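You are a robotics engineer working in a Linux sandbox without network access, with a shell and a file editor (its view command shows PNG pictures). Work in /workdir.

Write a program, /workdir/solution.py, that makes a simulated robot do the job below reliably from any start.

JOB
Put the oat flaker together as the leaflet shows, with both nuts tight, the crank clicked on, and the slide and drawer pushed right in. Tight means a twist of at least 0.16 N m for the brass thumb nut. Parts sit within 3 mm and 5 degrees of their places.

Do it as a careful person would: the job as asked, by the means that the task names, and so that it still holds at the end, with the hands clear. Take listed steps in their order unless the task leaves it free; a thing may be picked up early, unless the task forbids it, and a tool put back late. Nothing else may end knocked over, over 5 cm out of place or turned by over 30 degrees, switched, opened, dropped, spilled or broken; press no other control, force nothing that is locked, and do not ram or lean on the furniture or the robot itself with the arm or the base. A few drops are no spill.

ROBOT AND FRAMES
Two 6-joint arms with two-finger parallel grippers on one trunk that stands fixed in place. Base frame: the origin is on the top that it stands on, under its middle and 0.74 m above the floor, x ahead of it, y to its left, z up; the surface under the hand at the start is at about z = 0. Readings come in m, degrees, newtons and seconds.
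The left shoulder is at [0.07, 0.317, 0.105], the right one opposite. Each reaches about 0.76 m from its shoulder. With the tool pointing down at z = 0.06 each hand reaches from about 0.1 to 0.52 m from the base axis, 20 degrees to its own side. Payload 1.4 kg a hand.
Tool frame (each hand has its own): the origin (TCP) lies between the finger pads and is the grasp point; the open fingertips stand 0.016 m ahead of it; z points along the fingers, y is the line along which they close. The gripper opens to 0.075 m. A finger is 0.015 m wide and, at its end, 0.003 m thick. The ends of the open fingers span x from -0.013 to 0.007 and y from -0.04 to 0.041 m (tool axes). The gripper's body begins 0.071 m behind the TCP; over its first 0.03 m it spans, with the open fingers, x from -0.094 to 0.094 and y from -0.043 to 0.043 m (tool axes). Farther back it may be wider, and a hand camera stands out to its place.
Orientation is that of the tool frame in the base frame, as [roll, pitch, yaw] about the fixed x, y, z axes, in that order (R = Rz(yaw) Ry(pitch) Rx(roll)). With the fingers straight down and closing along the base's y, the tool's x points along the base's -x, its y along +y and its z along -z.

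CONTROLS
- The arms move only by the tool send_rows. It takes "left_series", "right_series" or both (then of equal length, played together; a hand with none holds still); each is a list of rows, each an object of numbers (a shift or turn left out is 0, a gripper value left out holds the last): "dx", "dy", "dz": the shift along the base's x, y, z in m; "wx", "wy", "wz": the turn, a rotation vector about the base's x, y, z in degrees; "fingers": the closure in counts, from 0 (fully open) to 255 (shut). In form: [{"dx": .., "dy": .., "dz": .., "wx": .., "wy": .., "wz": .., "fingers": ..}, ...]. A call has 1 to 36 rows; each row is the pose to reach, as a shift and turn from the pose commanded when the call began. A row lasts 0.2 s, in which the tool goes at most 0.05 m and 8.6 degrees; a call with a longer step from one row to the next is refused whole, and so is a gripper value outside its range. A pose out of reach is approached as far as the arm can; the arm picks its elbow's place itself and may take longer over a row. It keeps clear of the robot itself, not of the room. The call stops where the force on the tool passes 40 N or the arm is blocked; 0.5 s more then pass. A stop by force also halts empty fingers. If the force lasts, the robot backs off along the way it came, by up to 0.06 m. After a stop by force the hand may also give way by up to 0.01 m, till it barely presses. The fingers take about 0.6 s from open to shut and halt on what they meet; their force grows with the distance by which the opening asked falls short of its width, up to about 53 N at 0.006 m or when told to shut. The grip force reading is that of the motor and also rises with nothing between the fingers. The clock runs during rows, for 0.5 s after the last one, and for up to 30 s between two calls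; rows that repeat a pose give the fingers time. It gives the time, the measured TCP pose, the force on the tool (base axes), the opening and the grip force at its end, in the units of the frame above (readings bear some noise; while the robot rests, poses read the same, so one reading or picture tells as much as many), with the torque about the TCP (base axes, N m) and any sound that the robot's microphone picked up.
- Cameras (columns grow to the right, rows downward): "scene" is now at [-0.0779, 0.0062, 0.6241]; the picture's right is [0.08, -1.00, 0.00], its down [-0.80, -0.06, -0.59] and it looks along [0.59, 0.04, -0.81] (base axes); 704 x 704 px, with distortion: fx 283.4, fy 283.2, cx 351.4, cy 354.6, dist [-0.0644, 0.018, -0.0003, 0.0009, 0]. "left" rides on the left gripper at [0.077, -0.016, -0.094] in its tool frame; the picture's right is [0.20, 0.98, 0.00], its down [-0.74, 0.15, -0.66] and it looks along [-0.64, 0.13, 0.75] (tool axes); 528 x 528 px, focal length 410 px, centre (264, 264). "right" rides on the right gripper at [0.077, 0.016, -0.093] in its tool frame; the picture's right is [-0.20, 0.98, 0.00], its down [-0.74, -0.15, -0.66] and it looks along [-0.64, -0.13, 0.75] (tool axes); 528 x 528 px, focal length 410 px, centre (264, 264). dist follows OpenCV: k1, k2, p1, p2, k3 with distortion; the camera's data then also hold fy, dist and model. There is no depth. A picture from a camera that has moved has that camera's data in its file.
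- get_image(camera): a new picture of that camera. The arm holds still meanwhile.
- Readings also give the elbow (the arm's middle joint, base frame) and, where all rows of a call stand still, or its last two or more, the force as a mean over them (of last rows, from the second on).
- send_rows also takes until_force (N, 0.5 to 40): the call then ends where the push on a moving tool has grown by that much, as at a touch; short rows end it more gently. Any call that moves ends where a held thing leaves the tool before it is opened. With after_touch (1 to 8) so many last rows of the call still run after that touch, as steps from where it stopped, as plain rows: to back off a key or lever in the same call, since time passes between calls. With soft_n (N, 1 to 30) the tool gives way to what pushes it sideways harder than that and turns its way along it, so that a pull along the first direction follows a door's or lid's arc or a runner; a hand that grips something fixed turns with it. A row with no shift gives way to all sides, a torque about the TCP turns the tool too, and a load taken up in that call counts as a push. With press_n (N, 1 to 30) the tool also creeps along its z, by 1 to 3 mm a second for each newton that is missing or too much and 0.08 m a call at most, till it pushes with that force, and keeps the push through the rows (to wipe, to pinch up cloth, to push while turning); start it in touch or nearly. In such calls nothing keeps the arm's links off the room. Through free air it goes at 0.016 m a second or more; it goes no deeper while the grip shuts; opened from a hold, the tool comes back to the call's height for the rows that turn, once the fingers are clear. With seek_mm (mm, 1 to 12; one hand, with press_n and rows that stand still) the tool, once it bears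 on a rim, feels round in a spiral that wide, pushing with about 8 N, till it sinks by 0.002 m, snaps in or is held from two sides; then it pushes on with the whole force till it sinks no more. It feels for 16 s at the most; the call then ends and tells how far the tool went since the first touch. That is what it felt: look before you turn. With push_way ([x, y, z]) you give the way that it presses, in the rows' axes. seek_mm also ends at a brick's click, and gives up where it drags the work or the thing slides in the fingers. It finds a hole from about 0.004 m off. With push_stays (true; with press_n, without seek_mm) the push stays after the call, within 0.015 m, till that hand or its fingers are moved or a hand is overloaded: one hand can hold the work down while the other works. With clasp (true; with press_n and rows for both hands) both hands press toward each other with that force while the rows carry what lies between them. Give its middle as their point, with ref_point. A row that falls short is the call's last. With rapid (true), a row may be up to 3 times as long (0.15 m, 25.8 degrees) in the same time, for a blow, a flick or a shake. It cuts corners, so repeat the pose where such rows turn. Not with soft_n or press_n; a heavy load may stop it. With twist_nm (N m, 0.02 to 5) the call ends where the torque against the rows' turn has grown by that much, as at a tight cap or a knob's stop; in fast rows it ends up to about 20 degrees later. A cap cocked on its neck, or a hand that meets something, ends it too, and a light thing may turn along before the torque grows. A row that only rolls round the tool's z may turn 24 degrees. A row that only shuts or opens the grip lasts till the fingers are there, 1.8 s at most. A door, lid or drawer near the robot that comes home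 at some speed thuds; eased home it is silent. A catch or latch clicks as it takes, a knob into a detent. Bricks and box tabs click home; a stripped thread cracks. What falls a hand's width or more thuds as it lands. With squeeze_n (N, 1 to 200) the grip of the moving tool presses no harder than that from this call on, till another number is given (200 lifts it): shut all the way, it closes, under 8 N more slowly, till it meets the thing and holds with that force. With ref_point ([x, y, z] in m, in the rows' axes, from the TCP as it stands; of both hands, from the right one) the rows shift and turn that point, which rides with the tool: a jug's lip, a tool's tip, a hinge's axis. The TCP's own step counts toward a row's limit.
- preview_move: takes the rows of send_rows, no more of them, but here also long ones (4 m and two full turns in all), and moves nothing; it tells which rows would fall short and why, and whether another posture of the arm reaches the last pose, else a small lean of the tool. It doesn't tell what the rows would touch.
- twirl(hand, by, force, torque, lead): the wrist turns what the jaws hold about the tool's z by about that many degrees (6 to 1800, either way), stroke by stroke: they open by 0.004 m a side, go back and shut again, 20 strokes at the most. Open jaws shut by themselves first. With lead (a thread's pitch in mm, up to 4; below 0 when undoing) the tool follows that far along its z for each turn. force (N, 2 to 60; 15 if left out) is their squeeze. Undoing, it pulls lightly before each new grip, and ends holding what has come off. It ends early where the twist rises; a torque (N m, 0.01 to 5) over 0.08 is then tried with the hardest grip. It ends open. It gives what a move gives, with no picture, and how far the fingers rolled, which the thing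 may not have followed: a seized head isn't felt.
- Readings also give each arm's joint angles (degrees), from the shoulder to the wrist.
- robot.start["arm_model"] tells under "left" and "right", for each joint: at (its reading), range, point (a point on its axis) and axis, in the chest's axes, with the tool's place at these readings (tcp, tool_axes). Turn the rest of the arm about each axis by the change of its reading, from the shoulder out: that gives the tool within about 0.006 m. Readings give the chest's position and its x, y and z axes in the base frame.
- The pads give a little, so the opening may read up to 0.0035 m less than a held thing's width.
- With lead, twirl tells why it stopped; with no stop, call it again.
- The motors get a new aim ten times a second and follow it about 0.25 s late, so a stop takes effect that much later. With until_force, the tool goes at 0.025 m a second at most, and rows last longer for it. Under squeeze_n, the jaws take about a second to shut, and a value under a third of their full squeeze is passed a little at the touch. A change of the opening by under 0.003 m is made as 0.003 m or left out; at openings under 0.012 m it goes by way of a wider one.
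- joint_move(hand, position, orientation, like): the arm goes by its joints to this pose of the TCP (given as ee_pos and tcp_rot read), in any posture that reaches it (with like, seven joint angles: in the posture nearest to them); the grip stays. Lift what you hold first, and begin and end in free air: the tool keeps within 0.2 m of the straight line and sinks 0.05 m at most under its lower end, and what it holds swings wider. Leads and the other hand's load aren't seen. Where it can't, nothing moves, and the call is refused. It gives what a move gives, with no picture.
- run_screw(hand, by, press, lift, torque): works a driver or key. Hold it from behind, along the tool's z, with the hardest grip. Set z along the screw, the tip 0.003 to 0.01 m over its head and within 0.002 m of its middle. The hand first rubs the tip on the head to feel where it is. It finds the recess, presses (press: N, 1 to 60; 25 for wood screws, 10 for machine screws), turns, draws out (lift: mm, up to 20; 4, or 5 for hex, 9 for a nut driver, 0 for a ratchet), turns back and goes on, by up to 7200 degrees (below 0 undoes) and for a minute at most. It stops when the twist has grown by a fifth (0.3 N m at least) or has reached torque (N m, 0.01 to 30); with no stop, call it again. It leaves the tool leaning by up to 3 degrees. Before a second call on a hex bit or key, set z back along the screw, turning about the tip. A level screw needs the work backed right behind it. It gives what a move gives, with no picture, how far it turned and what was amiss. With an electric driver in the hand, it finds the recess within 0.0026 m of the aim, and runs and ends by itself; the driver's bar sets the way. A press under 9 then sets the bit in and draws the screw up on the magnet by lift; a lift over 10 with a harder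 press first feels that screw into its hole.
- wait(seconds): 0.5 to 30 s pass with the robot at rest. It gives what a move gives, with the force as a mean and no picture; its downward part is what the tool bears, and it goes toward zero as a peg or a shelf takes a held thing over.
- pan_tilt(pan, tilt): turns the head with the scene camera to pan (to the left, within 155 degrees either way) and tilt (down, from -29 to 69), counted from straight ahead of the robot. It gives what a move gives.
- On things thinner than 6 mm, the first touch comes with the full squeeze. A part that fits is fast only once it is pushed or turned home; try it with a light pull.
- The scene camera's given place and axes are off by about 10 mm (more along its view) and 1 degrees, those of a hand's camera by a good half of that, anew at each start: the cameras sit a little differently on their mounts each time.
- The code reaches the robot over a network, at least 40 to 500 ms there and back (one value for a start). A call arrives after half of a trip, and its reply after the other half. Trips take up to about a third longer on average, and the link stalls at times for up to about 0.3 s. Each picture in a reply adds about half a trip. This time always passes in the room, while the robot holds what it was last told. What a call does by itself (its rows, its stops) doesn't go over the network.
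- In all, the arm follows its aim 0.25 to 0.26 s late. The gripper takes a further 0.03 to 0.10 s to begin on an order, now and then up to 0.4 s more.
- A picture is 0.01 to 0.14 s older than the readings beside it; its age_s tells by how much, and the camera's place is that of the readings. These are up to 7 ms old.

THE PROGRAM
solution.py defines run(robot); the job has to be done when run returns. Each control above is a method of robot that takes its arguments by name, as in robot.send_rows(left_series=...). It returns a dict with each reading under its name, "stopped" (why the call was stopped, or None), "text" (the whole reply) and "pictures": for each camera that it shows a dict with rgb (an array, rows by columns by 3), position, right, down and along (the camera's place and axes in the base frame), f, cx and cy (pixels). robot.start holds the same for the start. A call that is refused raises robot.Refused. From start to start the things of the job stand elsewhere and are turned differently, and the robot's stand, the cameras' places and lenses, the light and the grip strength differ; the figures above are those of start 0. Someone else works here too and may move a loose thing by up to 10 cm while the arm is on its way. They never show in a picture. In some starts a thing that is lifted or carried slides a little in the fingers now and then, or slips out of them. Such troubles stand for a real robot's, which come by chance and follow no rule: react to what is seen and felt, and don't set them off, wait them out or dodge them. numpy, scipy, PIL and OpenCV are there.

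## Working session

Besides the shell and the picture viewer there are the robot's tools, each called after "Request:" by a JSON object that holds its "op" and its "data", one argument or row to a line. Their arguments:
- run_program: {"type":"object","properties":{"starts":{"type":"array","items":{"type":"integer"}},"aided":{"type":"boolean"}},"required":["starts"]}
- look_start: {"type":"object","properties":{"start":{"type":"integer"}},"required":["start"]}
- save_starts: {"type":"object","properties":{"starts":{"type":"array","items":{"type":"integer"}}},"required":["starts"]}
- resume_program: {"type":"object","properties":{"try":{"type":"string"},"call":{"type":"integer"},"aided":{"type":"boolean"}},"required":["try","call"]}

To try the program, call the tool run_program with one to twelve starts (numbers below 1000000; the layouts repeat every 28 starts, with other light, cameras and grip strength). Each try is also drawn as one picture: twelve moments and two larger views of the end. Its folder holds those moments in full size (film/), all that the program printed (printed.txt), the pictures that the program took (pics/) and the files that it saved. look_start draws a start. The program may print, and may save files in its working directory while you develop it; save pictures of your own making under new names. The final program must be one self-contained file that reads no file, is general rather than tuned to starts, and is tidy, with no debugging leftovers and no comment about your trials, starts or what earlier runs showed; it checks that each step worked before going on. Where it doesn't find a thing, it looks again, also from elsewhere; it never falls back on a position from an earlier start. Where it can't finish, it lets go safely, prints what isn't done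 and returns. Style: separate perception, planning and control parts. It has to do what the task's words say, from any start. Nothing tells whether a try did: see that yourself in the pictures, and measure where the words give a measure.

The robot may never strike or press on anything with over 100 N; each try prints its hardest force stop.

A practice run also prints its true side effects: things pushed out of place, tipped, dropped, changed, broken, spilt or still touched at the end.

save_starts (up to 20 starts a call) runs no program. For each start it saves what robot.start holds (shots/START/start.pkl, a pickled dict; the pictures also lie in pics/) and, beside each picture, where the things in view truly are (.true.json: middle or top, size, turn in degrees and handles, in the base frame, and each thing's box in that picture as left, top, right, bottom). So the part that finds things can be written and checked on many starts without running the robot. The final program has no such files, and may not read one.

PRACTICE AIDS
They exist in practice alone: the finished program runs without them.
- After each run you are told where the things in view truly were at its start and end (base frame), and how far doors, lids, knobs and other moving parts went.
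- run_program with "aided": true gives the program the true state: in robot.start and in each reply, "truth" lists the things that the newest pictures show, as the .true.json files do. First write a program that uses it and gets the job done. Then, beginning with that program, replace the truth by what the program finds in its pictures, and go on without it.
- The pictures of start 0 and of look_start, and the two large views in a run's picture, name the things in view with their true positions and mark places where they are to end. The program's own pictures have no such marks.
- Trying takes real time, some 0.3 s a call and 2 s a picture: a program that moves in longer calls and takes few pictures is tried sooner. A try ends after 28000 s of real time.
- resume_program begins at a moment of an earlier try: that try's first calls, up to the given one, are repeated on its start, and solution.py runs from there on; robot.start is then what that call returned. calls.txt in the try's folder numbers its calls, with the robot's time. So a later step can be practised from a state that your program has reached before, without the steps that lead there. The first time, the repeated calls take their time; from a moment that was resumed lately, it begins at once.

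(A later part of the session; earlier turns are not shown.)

```bash
cd /workdir; ls; wc -l src/*
```

```text
dev
old
pics
runs
shots
snap
solution.py
src
start0
view
    94 src/a_geometry.py
   127 src/b_shapes.py
   144 src/c_parts.py
    81 src/d_kinematics.py
   217 src/e_world.py
   232 src/f_vision.py
   305 src/g_perception.py
   153 src/g_survey.py
   473 src/h_planning.py
   173 src/h_seats.py
   168 src/i_control.py
   256 src/j_skills.py
   228 src/k_handling.py
   118 src/l_fastening.py
   143 src/m_job.py
  2912 total
```

```bash
cd /workdir; cat src/j_skills.py; cat src/l_fastening.py
```

```text
# =====================================================================================
# Control: travelling and looking
# =====================================================================================


ASIDE, BEHIND = (85, -5, 85, 60, 90, 0), (135, 20, 60, 80, 90, 0)


class Motion:
    """Takes the arms through free air."""

    def __init__(self, robot):
        self.robot = robot
        self.left, self.right = self.arms = Arm(robot, "left"), Arm(robot, "right")
        self.world = World(self.arms)
        self.margin, self.watcher, self.random = 0.04, None, np.random.default_rng(0)

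    @staticmethod
    def must(stopped):
        if stopped:
            raise Trouble("an arm was stopped: " + stopped)

    def carried_spheres(self, arm, opening=None):
        spheres, load = arm.spheres(max(arm.opening, opening or 0)), self.world.load(arm)
        spheres = spheres[(spheres[:, 3] > 0.0055) | (spheres[:, 2] > 0.012) | (np.abs(spheres[:, 2]) < 0.003)]
        if load is None:
            return spheres
        return np.vstack([spheres, np.c_[apply(load.grip, load.shape.spheres[:, :3]), load.shape.spheres[:, 3]]])

    def path(self, arm, joints, opening, caution):
        """Rows of joints that lead to the given ones, and the opening in each: it changes where there is room."""
        planner = PathPlanner(Space(self.world, arm, caution=caution), self.carried_spheres(arm, opening))
        for margin in self.margin * np.array([1, 0.5, 0.25]):
            rows = planner.path(arm.aim, joints, margin)
            if rows is not None:
                rows = paced(arm.kin, rows, planner.gaps(rows)[:, 0])
                roomy = np.argmax(np.minimum(planner.gaps(rows)[:, 0], 0.01))
                return rows, [None] * roomy + [opening] * (len(rows) - roomy)
        return None, None

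    def travel_joints(self, arm, goals, opening=None):
        """Goes to the first of some rows of joints, provided that the arm can go on through the others."""
        for caution in (0, 0.02, 0.04):
            rows, openings = self.path(arm, goals[0], opening, caution)
            if rows is None:
                log("no path", arm.side, caution)  #D
                break
            if arm.allows(np.vstack([rows, goals])):
                self.must(arm.play(rows, openings))
                return arm.anchor()
        arm.refused += list(arm.kin.chain(goals)[0])
        raise Barred("the %s arm has no way there" % arm.side)

    def travel(self, arm, T, opening=None, beyond=()):
        """Takes a hand to a pose; the other arm makes room, unless one of the two is to watch the other."""
        if self.watcher is None:
            self.park(self.world.other(arm))
        if norm(difference(arm.goal, T) * [1, 1, 1, 0.003, 0.003, 0.003]) > 0.12:
            arm.correction = np.zeros(6)
        self.travel_joints(arm, arm.joints_for([T, *beyond]), opening)

    def park(self, arm, postures=(ASIDE, BEHIND)):
        """Folds an arm away into the first of the postures, unless it is in one of them."""
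        postures = [np.array(posture, float) * [1 if arm is self.left else -1, 1, 1, 1, 1, 1] for posture in postures]
        if all(np.abs(arm.aim - joints).max() > 3 for joints in postures):
            arm.correction = np.zeros(6)
            self.travel_joints(arm, postures[:1])

    def rise(self):
        """Draws both hands up and back from where they begin, before anything is known of the table."""
        for arm in self.arms:
            arm.play(np.linspace(arm.aim, np.r_[arm.aim[0], ASIDE[1:]], 12)[1:], Arm.FULL_OPENING)
            self.park(arm, [BEHIND])

    def nearer_arms(self, point):
        return sorted(self.arms, key=lambda arm: norm(arm.kin.mount[:3, 3] - point))


class Looking(Motion):
    """Brings the cameras to bear on things."""

    def __init__(self, robot):
        super().__init__(robot)
        self.cameras = Cameras(robot, self.world)

    def look(self, arm, target, distance, elevation, azimuth=None, skip=()):
        """A picture of the target by a hand's camera, or None if that hand has no view of it."""
        opening = None if self.world.load(arm) else Arm.FULL_OPENING
        for T in viewpoints(self.world, arm, target, distance, elevation, azimuth, self.margin, skip):
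            try:
                self.travel(arm, T, opening)
            except Trouble:
                continue
            return self.cameras.of_hand(arm)
        return None

    def overview(self, pan=0):
        for arm in self.arms:
            self.park(arm, [BEHIND])
        return self.cameras.of_head(pan)

    def survey(self):
        """Finds out what stands where, and how the arms and the cameras differ from their readings."""
        self.rise()
        for pan in (0, 12, -12):
            picture = self.overview(pan)
            self.world.forget()
            Stocktaking(self.world, picture).find_all()
            for side in BOTH:
                if any(map(self.world.missing, SET_OUT)):
                    Stocktaking(self.world, self.overview(pan + 25 * side)).find_all()
            self.world.things.append(obstacle(shift(self.world.table[1, 0]), (40, 100), (-900, 900), (0, 900)))
            self.world.frame = next(iter(self.world.named("frame")), None)
            if self.world.frame and self.calibrate():
                return self.cameras.align_head(picture)
        raise Trouble("the frame cannot be made out")

    def calibrate(self):
        """Looks at the frame from several sides with each hand, to learn where the hands truly are; tells if it could."""
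        calibration, frame = Calibration(self.world), self.world.frame
        for arm, side in zip(self.arms, BOTH):
            self.margin, mounted = 0.045, 0.0
            for distance, elevation, azimuth in ((0.26, 35, 45), (0.2, 25, 80), (0.2, 55, 120), (0.2, 15, 15),
                                                 (0.3, 55, 70), (0.17, 25, 45), (0.2, 50, 0)):
                picture = self.look(arm, apply(frame.place, [0, 0, 0.09]), distance, elevation, -side * azimuth, [frame])
                if picture is None:
                    continue
                if mounted < 0.85:
                    mounted, arm.camera = max((mounted, arm.camera), camera_on_hand(arm, picture), key=lambda p: p[0])
                    picture = self.cameras.of_hand(arm)
                spreads = np.array([0.008] * 3 + [2.5] * 3)
                support, T = find_anyhow(picture, FRAME, inverse(picture.pose) @ frame.place, spreads, 90)
                if support > 0.55:
                    calibration.add(arm, T)
                    self.margin = 0.035
            if len(calibration.sightings[arm]) < 3:
                return False
        self.margin = 0.02
        return True

    def locate(self, thing, reach=0.03, most=180):
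        """Looks at a loose thing from nearby, and fixes its pose and those of its neighbours."""
        for arm in self.nearer_arms(thing.middle):
            picture = self.look(arm, thing.middle, 0.14 + 1.5 * thing.shape.radius, 50, skip=[thing])
            found = picture and find_on_table(self.world, picture, thing, reach, most)
            if found: show(found, "locate " + thing.kind.name)  #D
            if found and found.support[thing] > 0.5 and found.count[thing] > 60:
                found.accept()
                thing.tumbled = False
                self.refresh_near(picture, thing)
                if thing.kind.name != "hopper" or self.find_slot(thing, picture):
                    return
        self.world.lose(thing)
        raise Trouble("the %s is not where it lay" % thing.kind.name)

    def find_slot(self, hopper, picture):
        """Settles at which end the hopper has its slot; but for that it looks the same both ways round."""
        views = [(arm, end) for arm in self.nearer_arms(hopper.middle) for end in BOTH]
        views.sort(key=lambda view: view[1] * hopper.place[:3, 0] @ unit(hopper.middle - view[0].kin.mount[:3, 3]))
        while True:
            for end in BOTH * (picture is not None):
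                darkness = slot_darkness(self.world, picture, hopper, end)
                log("slot", end, darkness)  #D
                if darkness is not None and not 0.1 < darkness < 0.25:
                    if (darkness > 0.1) == (end > 0):
                        hopper.place = hopper.place @ turn(Z, 180)
                    return True
            if not views:
                return False
            arm, end = views.pop(0)
            slot = apply(hopper.place, [0.048 * end, 0, 0.022])
            picture = self.look(arm, slot, 0.2, 30, yaw_of(hopper.place) + 90 * (1 + end))
            if picture is not None:
                find_again(self.world, picture, hopper).accept()

    def refresh_near(self, picture, thing):
        for other in self.world.things:
            loose = other.kind.name in KINDS and other is not self.world.frame and not other.fitted and not other.holder
            if loose and other is not thing and norm(other.middle - thing.middle) < other.shape.radius + 0.15:
                found = Adjustment(self.world, [picture], {other: ON_TABLE}, reaches=(24, 10, 5, 3, 2, 2))
                if found.support[other] > 0.55 and found.count[other] > 40 and norm(found.moved(other)) < 0.025:
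                    other.place = found.poses[other]

    def search(self, kind, last_seen=None):
        """Looks for a missing thing: where it was last seen, from the head, and behind what stands tall."""
        count = len(self.world.named(kind.name))

        def found_in(picture):
            if picture is not None:
                Stocktaking(self.world, picture).find([kind], tumbled=kind.name not in STANDS, least=0.9)
            return len(self.world.named(kind.name)) > count

        def found_near(spot):
            return any(found_in(self.look(arm, spot * [1, 1, 0] + 0.02 * Z, 0.28, 65)) for arm in self.nearer_arms(spot))

        picture = self.overview()
        if found_in(picture) or last_seen is not None and found_near(last_seen):
            return True
        tall = [thing for thing in self.world.things if thing.kind.name in KINDS and 0.04 < thing.top < 0.26]
        tops = [thing.middle * [1, 1, 0] + Z * thing.top for thing in sorted(tall, key=lambda each: -each.top)]
        return any(found_near(picture.on_table(picture.project(apply(inverse(picture.pose), top)))) for top in tops)

    def sight(self, thing, *anchors):
        """Fixes where a held thing is in the hand, and where the hand is against the anchors."""
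        pictures = [self.cameras.of_hand(arm) for arm in (thing.holder, self.watcher) if arm]
        seen = find_in_hand(self.world, pictures, thing, anchors)
        show(seen, "sight")  #D
        return seen.support[thing]

    def look_at_seat(self, arm, seat, point, farther=1.0):
        """A picture of a point at a seat, from the side of the flaker that the arm is on; or None."""
        distance, elevation, azimuth = seat.view or (0.17, 35, 55)
        azimuth = yaw_of(self.world.frame.place) + (azimuth if arm is self.right else -azimuth)
        near = [thing for thing in self.world.things if thing.distance(point[None])[0] < 0.025]
        picture = self.look(arm, point, farther * distance, elevation, azimuth, near)
        if picture is not None:
            align(self.world, picture, seat.base)
        return picture

    def watch(self, thing, seat):
        """Has the free hand look on as a held part goes into its seat, from where it is not in the way."""
        arm, self.watcher = thing.holder, self.world.other(thing.holder)
        tools = [place @ inverse(thing.grip) for place in (*map(seat.at, seat.entry), seat.place)]
        rows = arm.joints_for(tools + [seat.backed_off(tools[-1])])
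        for farther in (1.0, 1.3, 1.6):
            if self.look_at_seat(self.watcher, seat, seat.mouth - 0.005 * seat.inward, farther) and arm.allows(rows):
                return
        self.watcher = None
        self.park(self.world.other(arm))

    def inspect(self, thing, seat, arms=(), out=0.0):
        """Tells whether a part sits well, as seen by these arms from where they are or else from the side."""
        def views():
            if arms:
                yield [self.cameras.of_hand(arm) for arm in arms]
            self.watcher = None
            for arm in self.nearer_arms(thing.middle):
                yield list(filter(None, [self.look_at_seat(arm, seat, thing.middle)]))

        seen = False
        for pictures in filter(None, views()):
            found = find_in_seat(self.world, pictures, thing, seat)
            show(found, "inspect")  #D
            if found.support[thing] > 0.45 and found.count[thing] > 25:
                seen = found.accept()
                log("error", thing.kind.name, difference(seat.home, thing.place) * U)  #D
                if seat.holds(thing, out):
                    return True
        if not seen:
            self.world.lose(thing)
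            raise Trouble("the %s is not in its place" % thing.kind.name)
        return False

    def steady(self, arm, *anchors):
        """Fixes where an empty hand is against the anchors."""
        align(self.world, self.cameras.of_hand(arm), *anchors)
# =====================================================================================
# Control: screwing and pushing home
# =====================================================================================


class Fastening(Handling):
    """What makes a part fast once it has been put in."""

    TIGHT = 0.36

    def start_thread(self, nut, seat):
        """Sets a held nut on its stud.  The thread has caught when a light pull leaves the nut there."""
        misses = []
        for _ in range(10):
            self.carry(nut, seat)
            self.sight(nut, seat.base)
            places = self.hover(nut, seat, misses)
            self.lead(nut, places + places[::-1] + [pose(-0.004 * seat.inward) @ places[0]])
            log("pulled", len(misses) - 1, difference(seat.place, nut.pose) * U, nut.holder.force)  #D
            if seat.out(nut.pose) < seat.depth:
                return self.lead(nut, [seat.place])
        raise Trouble("the nut does not catch on its thread")

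    def screw_down(self, nut, seat):
        """Turns a nut down stroke by stroke, with a grip that slips before it could harm the thread."""
        arm, tools = turning_strokes(self.world, nut)
        if tools is None or len(tools) < 5:
            raise Trouble("no hand can turn the nut")
        log("strokes", arm.side, len(tools), tools[0][2, 2])  #D
        advance = THREAD_PITCH * MM * abs(wrap(yaw_of(tools[-1]) - yaw_of(tools[0]))) / 360
        self.travel(arm, lifted(nut.place @ tools[len(tools) // 2], 0.02), 0.034)
        self.steady(arm, self.world.frame)
        poses = list(nut.place @ tools)
        back = poses[len(poses) // 2:0:-1]
        strokes = (seat.out(nut.place) + 0.0015) / advance
        for stroke in range(int(1.1 * strokes) + 8):
            rows = [lifted(T, 0.004) for T in back] + [lifted(poses[0], 0.001), poses[0], poses[0]]
            self.must(arm.through(rows, opening=0.033, squeeze_n=200))
            self.must(arm.through(poses[:2], opening=0, squeeze_n=34))
            log("stroke", "%.2f" % arm.twist, arm.opening * 1e3, difference(poses[1], arm.pose) * U)  #D
            if not 0.02 < arm.opening < 0.026:
                raise Trouble("the fingers missed the nut")
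            if arm.twist < 0.11 and stroke < 1.1 * strokes:
                self.must(arm.through(poses[2:]))
                nut.place = lifted(nut.place, -min(advance, seat.out(nut.place)))
                poses = list(nut.place @ tools)
                back = poses[:0:-1]
            elif self.tighten(arm, poses[1:]):
                nut.place = seat.home
                return self.withdraw(arm, seat)
            else:
                back = poses[min(5, len(poses) - 1):0:-1]
        self.withdraw(arm, seat)
        raise Trouble("the nut does not get tight")

    def tighten(self, arm, poses):
        """Turns on in small steps with a hard grip; tells whether the nut took the full twist."""
        arm.fingers(0, squeeze_n=200)
        for T in [T for a, b in zip(poses[:4], poses[1:]) for T in between(a, b, 1, 2.1)]:
            self.must(arm.through([T]))
            log("tighten", "%.2f" % arm.twist, arm.torque[2])  #D
            if arm.twist > self.TIGHT:
                self.must(arm.through([arm.pose]))
                return True
        return False

    def click_on(self, crank, seat):
        """Pushes a held crank along its axle, harder and harder, till it snaps on."""
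        arm, places = crank.holder, [seat.out_by(-0.001)] * 6
        arm.fingers(0, squeeze_n=200)
        try:
            for force in range(4, 56, 4):
                self.lead(crank, places, seat, np.linspace(force - 4, force, 7)[1:])
                log("push", force, difference(seat.home, crank.pose) * U, crank.holder.force)  #D
                if arm.snapped or seat.out(crank.pose) > 0.005 or norm(arm.force) > 33:
                    break
            self.lead(crank, places, seat, np.linspace(force, 0, 7)[1:])
        except Trouble:
            if not arm.snapped:
                raise

    def push(self, thing, seat, point, stroke, forces, most=60):
        """Pushes a point of a thing with shut fingertips: by the stroke, then with each force; tells if it snapped."""
        for arm, tool in pushing_poses(self.world, thing, point, stroke, -0.02 * unit(stroke), most):
            try:
                self.travel(arm, pose(-0.02 * unit(stroke)) @ tool, 0.0, [tool, pose(stroke) @ tool])
            except Trouble:
                continue
            self.steady(arm, seat.base, thing)
            arm.snapped = False
            arm.settle(tool)
            for force in forces:
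                poses = between(arm.goal, pose(stroke) @ tool, 0.004) + [pose(stroke) @ tool] * 2
                stopped = arm.through(poses, forces=force * unit(stroke), point=PUSH_POINT)
                log("pushed", force, stopped, difference(pose(stroke) @ tool, arm.pose) * U, arm.force)  #D
                if arm.snapped or stopped:
                    break
            arm.through([arm.goal] * 2, forces=np.outer([force / 2 * (not stopped), 0], unit(stroke)), point=PUSH_POINT)
            arm.line(pose(stroke - 0.025 * unit(stroke)) @ tool)
            return arm.snapped
        raise Trouble("no hand can push the %s" % thing.kind.name)

    def press_on(self, crank, seat):
        """Pushes the hub of a crank that hangs on its axle till it snaps, or is seen to be right on."""
        hub = apply(crank.place, [0, -0.0197, 0])
        snapped = self.push(crank, seat, hub, 0.002 * seat.inward, (8, 14, 20, 26, 32, 36), 35)
        if not self.inspect(crank, seat) or not snapped and seat.out(crank.place) > 0.001:
            raise Trouble("the crank does not click on")

    def push_home(self, thing, seat, handle):
        """Pushes a part that runs in a guide right in, by a point of it given in millimetres."""
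        for force in (3, 4, 7, 12):
            stroke = seat.inward * (seat.out(thing.place) + 0.0015)
            self.push(thing, seat, apply(thing.place, np.array(handle) * MM), stroke, [force])
            thing.place = seat.home
            if self.inspect(thing, seat) and seat.out(thing.place) < 0.0012:
                return
        raise Trouble("the %s does not go right in" % thing.kind.name)
```

```bash
cd /workdir; cat src/k_handling.py; cat src/m_job.py; cat src/i_control.py
```

```text
# =====================================================================================
# Control: picking up, putting down and putting in
# =====================================================================================


class Handling(Looking):
    """What the two arms can do with one part at a time."""

    def approach(self, thing, plan):
        """Plans till a hand may hover over a thing for the first of the moves; gives those moves, or None."""
        for _ in range(15):
            moves = plan()
            if moves is None:
                break
            arm, grasp, stop = moves[0][:3]
            log("moves", thing.kind.name, thing.middle * 1e3, [(m.arm.side, m.grasp, (m.target.place @ thing.kind.grasps[m.grasp])[:3, 2], m.target.place[:2, 3] * 1e3) for m in moves])  #D
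            tool = thing.pose @ thing.kind.grasps[grasp]
            try:
                self.travel(arm, stop.backed_off(tool), thing.kind.widths[grasp] + 2 * stop.gap, [tool])
            except Barred:
                continue
            return moves
        return None

    def pick(self, thing, move):
        """Takes up the thing on the table that a hand hovers over."""
        found = find_again(self.world, self.cameras.of_hand(move.arm), thing)
        show(found, "before grasp")  #D
        if found.support[thing] < 0.4:
            raise Trouble("the %s is no longer where it lay" % thing.kind.name)
        found.accept()
        self.take(thing, move, move.source.way)

    def retake(self, thing, seat):
        """Takes a part out of its seat again."""
        moves = self.approach(thing, lambda: plan_retaking(self.world, thing, seat))
        if moves is None:
            raise Trouble("no hand can get at the %s" % thing.kind.name)
        self.steady(moves[0].arm, seat.base, thing)
        self.take(thing, moves[0], (seat.out(thing.pose) - seat.out(seat.route[0])) * seat.inward)

    def take(self, thing, move, away):
        arm, kind = move.arm, thing.kind
        grasp, width = kind.grasps[move.grasp], kind.widths[move.grasp]
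        if arm.settle(thing.pose @ grasp) or norm(difference(arm.pose, thing.pose @ grasp)[:3]) > 0.006:
            arm.line(move.source.backed_off(thing.pose @ grasp))
            raise Trouble("the hand cannot get at the %s" % kind.name)
        arm.fingers(0, squeeze_n=50)
        miss = difference(np.eye(4), inverse(arm.pose) @ thing.pose @ grasp)
        log("closed", arm.opening * 1e3, width * 1e3, miss * U, arm.force)  #D
        if not -0.004 < arm.opening - width < 0.003:
            self.withdraw(arm, move.source)
            raise Trouble("the fingers missed the %s" % kind.name)
        thing.holder, thing.grasp, thing.width, arm.snapped = arm, move.grasp, arm.opening, False
        thing.grip = thing.grasped = displaced(np.eye(4), miss * [1, 0, 1, 0, 1, 0]) @ inverse(grasp)
        arm.weight, arm.centre = WEIGHTS[kind.name], apply(thing.grip, thing.shape.middle)
        self.lead(thing, between(thing.pose, pose(away) @ thing.pose, 0.012))
        self.sight(thing)

    def withdraw(self, arm, stop):
        arm.weight = 0.0
        arm.fingers(arm.opening + 2 * stop.gap + 0.001)
        arm.line(stop.backed_off(arm.goal))

    def let_go(self, thing, stop):
        arm, thing.place, thing.holder = thing.holder, thing.pose, None
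        self.withdraw(arm, stop)

    def carry(self, thing, stop):
        """Takes a held thing to where the route to a stop begins."""
        tools = [place @ inverse(thing.grip) for place in (*stop.route, stop.place)]
        self.travel(thing.holder, tools[0], beyond=tools[1:])

    def put_down(self, thing, stop):
        arm = thing.holder
        self.carry(thing, stop)
        arm.line(lifted(stop.place, -0.002) @ inverse(thing.grip), step=0.01)
        self.let_go(thing, stop)
        thing.place = stop.place
        thing.tumbled = all(stop.place[2, :3] @ lying[2, :3] < 0.99 for lying in thing.kind.lying)

    def fetch(self, thing, seats):
        """Takes a loose thing in a grasp that suits one of the seats; gives that seat."""
        for _ in range(7):
            self.locate(thing)
            moves = self.approach(thing, lambda: plan_moves(self.world, thing, seats))
            if moves is None:
                if not any(self.remove(other, thing.middle) for other in blockers(self.world, thing, seats)):
                    self.shove(thing)
                continue
            self.pick(thing, moves[0])
            if moves[0].target in seats:
                return moves[0].target
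            self.put_down(thing, moves[0].target)
        raise Trouble("the %s does not come to lie as needed" % thing.kind.name)

    def remove(self, thing, point):
        """Moves a loose thing well away from a point; tells whether that could be done."""
        self.locate(thing)
        moves = self.approach(thing, lambda: plan_removal(self.world, thing, point))
        if moves:
            self.pick(thing, moves[0])
            self.put_down(thing, moves[0].target)
        return bool(moves)

    def shove(self, thing):
        """Pushes a thing that no hand can take along the table, with shut fingertips."""
        for start, stroke in [] if thing.kind.name in STOOD else shoves(self.world, thing):
            for arm, tool in pushing_poses(self.world, thing, start, stroke, 0.035 * Z, 125):
                try:
                    self.travel(arm, lifted(tool, 0.035), 0.0, [tool, pose(stroke) @ tool])
                except Barred:
                    continue
                log("shove", thing.kind.name, thing.middle * 1e3, stroke * 1e3, arm.side, tool[:3, 2])  #D
                self.steady(arm, thing)
                stopped = arm.settle(tool) or arm.line(pose(stroke) @ tool, 0.006)
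                arm.line(pose(0.035 * Z - 0.008 * unit(stroke)) @ arm.goal)
                thing.place, thing.tumbled = pose(stroke - 0.01 * unit(stroke)) @ thing.place, True
                return self.must(stopped)
        raise Trouble("no hand can take the %s" % thing.kind.name)

    def lead(self, thing, places, seat=None, pushes=0.0):
        """Leads a held thing through poses, pushing it into the seat with so many newtons."""
        arm, tools = thing.holder, [place @ inverse(thing.grip) for place in places]
        if seat is None:
            return self.must(arm.through(tools))
        arm.count_from_here()
        point = apply(thing.grip @ inverse(seat.home), seat.edge)
        return self.must(arm.through(tools, forces=np.outer(pushes, seat.inward), point=point))

    def hover(self, thing, seat, misses):
        """Brings a held part over the mouth of its seat and gives the poses that lead in from there.

        They make up for a part of what the arm has missed by, and stray the more the more tries have failed.
        """
        stray = np.cross(seat.inward, self.random.normal(0, min(len(misses), 6) * 0.0003, 3))
        places = [pose(stray) @ seat.at(row) for row in seat.entry]
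        thing.holder.settle(places[0] @ inverse(thing.grip))
        self.sight(thing, seat.base)
        miss = np.clip(difference(places[0], thing.pose)[:3], -0.004, 0.004)
        misses.append(miss - seat.inward * (miss @ seat.inward))
        log("hover", difference(places[0], thing.pose) * U, stray * 1e3)  #D
        return [pose(-0.5 * np.mean(misses, 0)) @ place for place in places[1:]]

    def enter(self, thing, seat):
        """Gets a held part started in its seat, trying again where it stays on the rim."""
        misses = []
        self.carry(thing, seat)
        for attempt in range(8):
            if attempt == (0 if seat.view else 2):
                self.watch(thing, seat)
            if attempt == 0:
                self.sight(thing, seat.base)
            places = self.hover(thing, seat, misses)
            self.lead(thing, places + places[-1:], seat, np.r_[np.zeros(len(places) - 2), 0.5, 1, 1] * seat.push)
            short = seat.out(thing.pose) - seat.out(seat.route[-1])
            log("entered", attempt, "short %.1f" % (short * 1e3), difference(seat.route[-1], thing.pose) * U, thing.holder.force)  #D
            if short < seat.lag:
                return
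            clear = pose(-0.006 * seat.inward) @ thing.pose
            self.lead(thing, [clear] + between(clear, seat.route[0], 0.004, 4))
        raise Trouble("the %s does not go in" % thing.kind.name)

    def sink(self, thing, seat):
        """Takes a part that has entered its seat as far as the hand goes along, rocking it where it sticks."""
        goal = seat.out(seat.place)
        self.lead(thing, between(seat.out_by(seat.out(thing.pose)), seat.out_by(goal - 0.002), 0.005))
        for rocking in (1.5, 3, 3, 4, 4, 4):
            log("sunk", rocking, "short %.1f" % ((seat.out(thing.pose) - goal) * 1e3), difference(seat.place, thing.pose) * U, thing.holder.force)  #D
            if seat.out(thing.pose) < 1.2 * goal + 0.0012:
                break
            deeper = seat.out_by(max(goal - 0.002, seat.out(thing.pose) - 0.008))
            rocked = [displaced(deeper, np.r_[0, 0, 0, sign * rocking * axis]) for axis in seat.axes.T for sign in BOTH]
            self.lead(thing, rocked + between(deeper, seat.out_by(max(goal - 0.002, seat.out(deeper) - 0.005)), 0.005))
        self.lead(thing, [seat.out_by(seat.out(thing.pose))])
        if seat.out(thing.pose) > 1.2 * goal + 0.005:
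            raise Trouble("the %s sticks" % thing.kind.name)

    def draw_out(self, thing, seat):
        """Takes a held part back to where it is clear of its seat."""
        length = seat.out(seat.route[0]) - seat.out(thing.pose)
        if length > 0 and norm(thing.middle - apply(seat.home, thing.shape.middle)) < seat.depth + 0.03:
            self.lead(thing, between(thing.pose, pose(-length * seat.inward) @ thing.pose, 0.008))

    def still_held(self):
        """After a failed step, strikes off what has slipped out of a hand; gives what has not, or None."""
        self.watcher = None
        for thing in filter(None, map(self.world.load, self.arms)):
            if not thing.dropped:
                return thing
            thing.holder.weight, thing.place, thing.holder = 0.0, thing.pose, None
            self.world.lose(thing)
        return None

    def find_lost(self):
        while self.world.lost:
            thing = self.world.lost.pop()
            self.search(thing.kind, thing.middle)

    def set_aside(self, thing):
        """Puts a held thing down on the table; a guard, which would not stand there, goes back into its block."""
        if thing.kind.name == "guard":
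            stops = [seat for block in self.world.named("guard block") for seat in block_seats(block)
                     if not self.world.taken(apply(seat.home, thing.shape.middle), thing)]
        else:
            stops = table_halts(self.world, thing, thing.kind.lying)
        for stop in stops_in_reach(self.world, thing, stops)[:8]:
            try:
                return self.put_down(thing, stop) if stop.mouth is None else self.put_back(thing, stop)
            except Barred:
                continue
        raise Trouble("there is no room to put the %s down" % thing.kind.name)

    def put_back(self, thing, seat):
        self.enter(thing, seat)
        self.sink(thing, seat)
        self.let_go(thing, seat)
        thing.place, self.watcher = seat.home, None

    def loose_parts(self, name):
        """The loose parts of a kind, the nearest to the frame first."""
        stand = KINDS.get(STOOD.get(name))
        if stand and not self.world.named(STANDS[stand.name][0][0]) and (self.world.named(stand.name) or self.search(stand)):
            self.locate(self.world.named(stand.name)[0], 0.08, 60)
            self.world.unpack(self.world.named(stand.name)[0])
        if not self.world.loose(name) and not self.search(KINDS[name]):
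            raise Trouble("no %s is to be found" % name)
        return sorted(self.world.loose(name), key=lambda thing: norm(thing.middle - self.world.frame.middle))
# =====================================================================================
# The job
# =====================================================================================


class Step:
    """One part to put in, and how far that has got."""

    def __init__(self, title, name, seats, *details):
        self.title, self.name, self.make_seats, self.details = title, name, seats, details
        self.part = self.seat = None
        self.snapped = self.done = False

    def seats(self, world):
        on_hopper = self.name in ("slide", "lid")
        return self.make_seats(world.named("hopper")[0] if on_hopper else world.frame, *self.details)


def leaflet():
    ends, sides = ((1, "back"), (-1, "front")), ((1, "left"), (-1, "right"))
    steps = [Step("%s %s bush" % (a, b), "bush", bush_seats, end, side) for end, a in ends for side, b in sides]
    steps += [Step(name, name, roller_seats, end, name) for end, name in ((1, "short roller"), (-1, "long roller"))]
    steps += [Step(word + " guard", "guard", guard_seats, end) for end, word in ends]
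    steps += [Step(word + " " + name, name, seats, side) for name, seats in (("clamp", clamp_seats), ("nut", nut_seats))
              for side, word in sides]
    last = {"crank": crank_seats, "hopper": hopper_seats, "slide": slide_seats, "drawer": drawer_seats, "lid": lid_seats}
    return steps + [Step(name, name, seats) for name, seats in last.items()]


class Job(Fastening):
    """Goes through the leaflet."""

    ATTEMPTS = 10
    HANDLES = {"slide": (-15.5, 0, 8), "drawer": (-30.1, 0, 29.8)}

    def __init__(self, robot):
        super().__init__(robot)
        self.steps = leaflet()

    def run(self):
        try:
            self.survey()
            for step in self.steps:
                self.persist(step)
        except Exception as trouble:
            print("Gave up: %s." % trouble)
            print("Not done: %s." % ", ".join(step.title for step in self.steps if not step.done))
            log("GAVE UP", traceback.format_exc())  #D
        else:
            print("The flaker is put together.")
        self.stand_clear()
        log("END")  #D

    def persist(self, step):
        """Whatever goes wrong in a step, tries it again from what is then seen and felt."""
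        for attempt in range(self.ATTEMPTS):
            if attempt % 4 == 0:
                self.left.refused, self.right.refused = [], []
            try:
                return self.carry_out(step, attempt)
            except Exception:
                log("TROUBLE", step.title, sys.exc_info()[1] if isinstance(sys.exc_info()[1], Trouble) else "BUG " + traceback.format_exc())  #D
                if attempt == self.ATTEMPTS - 1:
                    raise

    def carry_out(self, step, attempt):
        """Takes a step on from wherever earlier attempts have left it."""
        seats, held = step.seats(self.world), self.still_held()
        usable = held and held.kind.name == step.name and stops_in_reach(self.world, held, seats)
        if held and (not usable or attempt % 3 == 0 and step.name != "guard"):
            held = self.set_aside(held)
        self.find_lost()
        if held:
            self.put_in(step, held, usable[attempt % len(usable)])
        elif step.part not in self.world.things:
            parts = self.loose_parts(step.name)
            thing = parts[attempt // 3 % len(parts)]
            self.clear_way(thing, seats)
            self.put_in(step, thing, self.fetch(thing, seats))
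        elif not self.inspect(step.part, step.seat, out=step.seat.play):
            self.retake(step.part, step.seat)
            self.put_in(step, step.part, step.seat)
        self.make_fast(step)
        self.watcher, step.done = None, True

    def clear_way(self, thing, seats):
        """Moves the loose parts aside that lie where this one is to go."""
        places = [place for seat in seats for place in (seat.home, seat.route[0])]
        for other in in_the_way(self.world, thing.shape, places, thing):
            if not self.remove(other, places[1][:3, 3]):
                self.shove(other)

    def put_in(self, step, thing, seat):
        """Puts a held part into its seat, lets go and sees that it sits there."""
        arm, step.part, thing.fitted = thing.holder, None, False
        try:
            if step.name == "nut":
                self.start_thread(thing, seat)
            else:
                self.enter(thing, seat)
                self.sink(thing, seat)
            if step.name == "crank":
                self.click_on(thing, seat)
        except Trouble:
            if not thing.dropped:
                self.draw_out(thing, seat)
                raise
            if seat.out(thing.pose) > seat.depth + 0.005:
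                raise
        self.let_go(thing, seat)
        step.part, step.seat, step.snapped, thing.fitted = thing, seat, arm.snapped, True
        if not self.inspect(thing, seat, list(filter(None, (arm, self.watcher))), seat.play):
            raise Trouble("the %s sits badly" % step.name)
        self.watcher = None

    def make_fast(self, step):
        thing, seat = step.part, step.seat
        if step.name == "nut":
            thing.place = seat.out_by(seat.out(thing.place))
            self.screw_down(thing, seat)
        elif step.name == "crank" and not step.snapped:
            self.press_on(thing, seat)
        elif step.name in self.HANDLES:
            self.push_home(thing, seat, self.HANDLES[step.name])
        if step.name != "hopper":
            thing.place = seat.resting(thing.place)

    def stand_clear(self):
        """Leaves both hands empty and folded away."""
        def empty_hands():
            held = self.still_held()
            if held:
                self.set_aside(held)

        for action in (empty_hands, lambda: self.park(self.left), lambda: self.park(self.right)):
            try:
                action()
            except Exception as trouble:
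                print("Could not stand clear: %s." % trouble)


def run(robot):
    Job(robot).run()
# =====================================================================================
# Control: one arm, with its friction and its errors made up for
# =====================================================================================


class Trouble(Exception):
    """A step has failed; it may be worth trying again."""


class Barred(Trouble):
    """An arm has no way to a pose, and has not moved."""


class Arm:
    """Poses here are where the tool truly is, as far as the cameras have shown."""

    FRICTION = np.array([0.23, 0.34, 0.45, 0.41, 0.33, 0.28])
    BACKLASH = np.array([0.13, 0.02, 0.0, 0.0, 0.0, 0.02])
    STIFFNESS = np.array([80, 80, 80, 10, 10, 10.0])
    FULL_OPENING = 0.075

    def __init__(self, robot, side):
        self.robot, self.side = robot, side
        self.nominal = Kinematics(robot.start["arm_model"][side])
        self.kin = Kinematics(self.nominal.description, Kinematics.USUAL_ERRORS)
        self.heading, self.trend, self.correction = np.zeros((3, 6))
        self.weight, self.centre, self.refused, self.snapped = 0.0, np.zeros(3), [], False
        self.note(robot.start)
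        self.nominal_camera = self.camera = inverse(self.read_pose) @ camera_pose(robot.start["pictures"][side])
        self.command, self.aim, self.adrift = self.read_pose, self.joints, np.inf

    def note(self, reply):
        rotation = Rotation.from_euler("xyz", reply[self.side + "_tcp_rot"], degrees=True).as_matrix()
        self.read_pose = pose(reply[self.side + "_ee_pos"], rotation)
        self.force = np.array(reply[self.side + "_ft_force"])
        self.torque = np.array(reply[self.side + "_wrist_torque"])
        self.opening, self.reply = reply[self.side + "_width"], reply
        self.snapped |= "snap" in str(reply.get("heard"))

    @property
    def joints(self):
        return self.nominal.solve(self.read_pose)[0][0] - self.BACKLASH * self.trend

    @property
    def pose(self):
        return displaced(self.kin.tool_pose(self.joints), self.correction)

    @property
    def goal(self):
        """The pose that the arm was last sent to."""
        return displaced(self.kin.tool_pose(self.aim), self.correction)

    @property
    def twist(self):
        """The torque that holds back the tool's roll: the mean of its reading and of what the joint's lag tells."""
        lag = np.radians(self.aim[5] - self.joints[5]) * self.trend[5]
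        return (self.STIFFNESS[5] * lag + abs(self.torque @ self.read_pose[:3, 2])) / 2

    def spheres(self, opening=None):
        opening = self.opening if opening is None else min(opening, self.FULL_OPENING)
        return hand_spheres(int(round(opening / MM)), int(self.nominal_camera[1, 3] / MM))

    def joints_for(self, poses):
        joints, slack = self.kin.solve([displaced(T, -self.correction) for T in poses])
        if slack.min() < -5:
            raise Trouble("the %s arm cannot reach" % self.side)
        return np.clip(joints, self.kin.low + 0.5, self.kin.high - 0.5)

    def bracing(self, joints, force, point):
        """By how much the joints' commands must lead for a point of the tool to push with a force."""
        places = self.kin.chain(joints + np.vstack([np.zeros(6), 0.01 * np.eye(6)]))[0] @ np.r_[point, 1]
        levers = (places[1:, :3] - places[0, :3]) / np.radians(0.01)
        return np.degrees(levers @ force / self.STIFFNESS)

    def _commands(self, joints, leads):
        """The poses to send, and for each the row of joints that it belongs to."""
        ahead = []
        for q, lead in zip(joints, leads):
            self.heading, self.trend = np.clip(np.array([self.heading, self.trend]) + (q - self.aim) / 0.12, -1, 1)
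            self.aim = q
            ahead.append(q + self.FRICTION * self.heading + lead)
        commands = [(self.command, 0)]
        for k, T in enumerate(self.nominal.chain(ahead)[0]):
            commands += [(step, k) for step in between(commands[-1][0], T, 0.049, 8.4)]
        return commands[1:]

    def _rows(self, poses):
        """Rows that lead through poses; their turns count on past half a turn."""
        steps = [np.zeros(6)]
        for T in poses:
            step = difference(self.command, T)
            steps.append(min(step, step - np.r_[0, 0, 0, 360 * unit(step[3:])], key=lambda each: norm(each - steps[-1])))
        return [dict(zip(("dx", "dy", "dz", "wx", "wy", "wz"), map(float, step))) for step in steps[1:]]

    def allows(self, joints):
        """Whether the robot would go through rows of joints; it keeps the arms away from itself."""
        picked = np.unique(np.linspace(len(joints) - 1, 0, 36).astype(int))
        rows = self._rows(self.nominal.chain(joints[picked])[0])
        try:
            text = self.robot.preview_move(**{self.side + "_series": rows})["text"]
        except self.robot.Refused:
            return False
        if "fall short" in text: log("preview", len(joints), text[:5], text[text.find("("):][:100])  #D
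        return "fall short" not in text

    def play(self, joints, opening=None, forces=None, point=(0, 0, 0), **options):
        """Leads the arm through rows of joints, pushing with the forces; gives the reason if it was stopped."""
        leads = np.zeros((len(joints), 6))
        if forces is not None:
            leads += [self.bracing(q, f, point) for q, f in zip(joints, np.broadcast_to(forces, (len(joints), 3)))]
        if self.weight:
            leads += [self.bracing(q, self.weight * Z, self.centre) for q in joints]
        grips = [{} if width is None else {"fingers": float(np.clip(255 * (1 - width / self.FULL_OPENING), 0, 255))}
                 for width in np.broadcast_to(opening, len(joints))]
        commands = self._commands(joints, leads)
        for first in range(0, len(commands), 36):
            part = commands[first:first + 36]
            rows = [dict(row, **grips[k]) for row, (_, k) in zip(self._rows(T for T, _ in part), part)]
            stopped = self._send(rows, options)
            self.command, self.adrift = part[-1][0], self.adrift + 1
            if stopped:
                self.count_from_here()
                self.command, self.adrift = self.read_pose, np.inf
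                return stopped
        return None

    def _send(self, rows, options):
        try:
            self.note(self.robot.send_rows(**{self.side + "_series": rows}, **options))
        except self.robot.Refused as refusal:
            return "refused (%s)" % refusal
        hindrance = next((key for key in self.reply if "out of reach" in key or "leant on" in key), None)
        if hindrance:
            self.refused.append(self.goal)
        return self.reply["stopped"] or hindrance

    def count_from_here(self):
        """Has the next move made up for friction from where the joints are, not from where they were sent."""
        self.heading, self.aim = np.zeros(6), self.joints

    def anchor(self):
        """In free air, names the commanded pose outright, since stops and long chains of shifts leave it in doubt."""
        if self.adrift < 8:
            return
        angles = Rotation.from_matrix(self.command[:3, :3]).as_euler("xyz", degrees=True)
        try:
            self.note(self.robot.joint_move(hand=self.side, position=self.command[:3, 3].tolist(),
                                            orientation=angles.tolist(), like=list(self.reply[self.side + "_joint angles"])))
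            self.adrift = 0
        except self.robot.Refused:
            pass

    def through(self, poses, **options):
        return self.play(self.joints_for(poses), **options)

    def line(self, T, step=0.02, **options):
        return self.through(between(self.goal, T, step, 300 * step), **options)

    def fingers(self, opening, **options):
        return self.play([self.aim], opening, **options)

    def settle(self, T, **options):
        """Moves straight to a pose, slowly at the end so that the joints do not overshoot."""
        self.count_from_here()
        step = difference(T, self.goal)
        length = max(norm(step[:3]), norm(step[3:]) / 400, 1e-6)
        left = [d for d in (0.0, 0.002, 0.005, 0.01, 0.018, *np.arange(0.03, length, 0.02)) if d < length]
        return self.through([displaced(T, step * d / length) for d in left[::-1]], **options)
```

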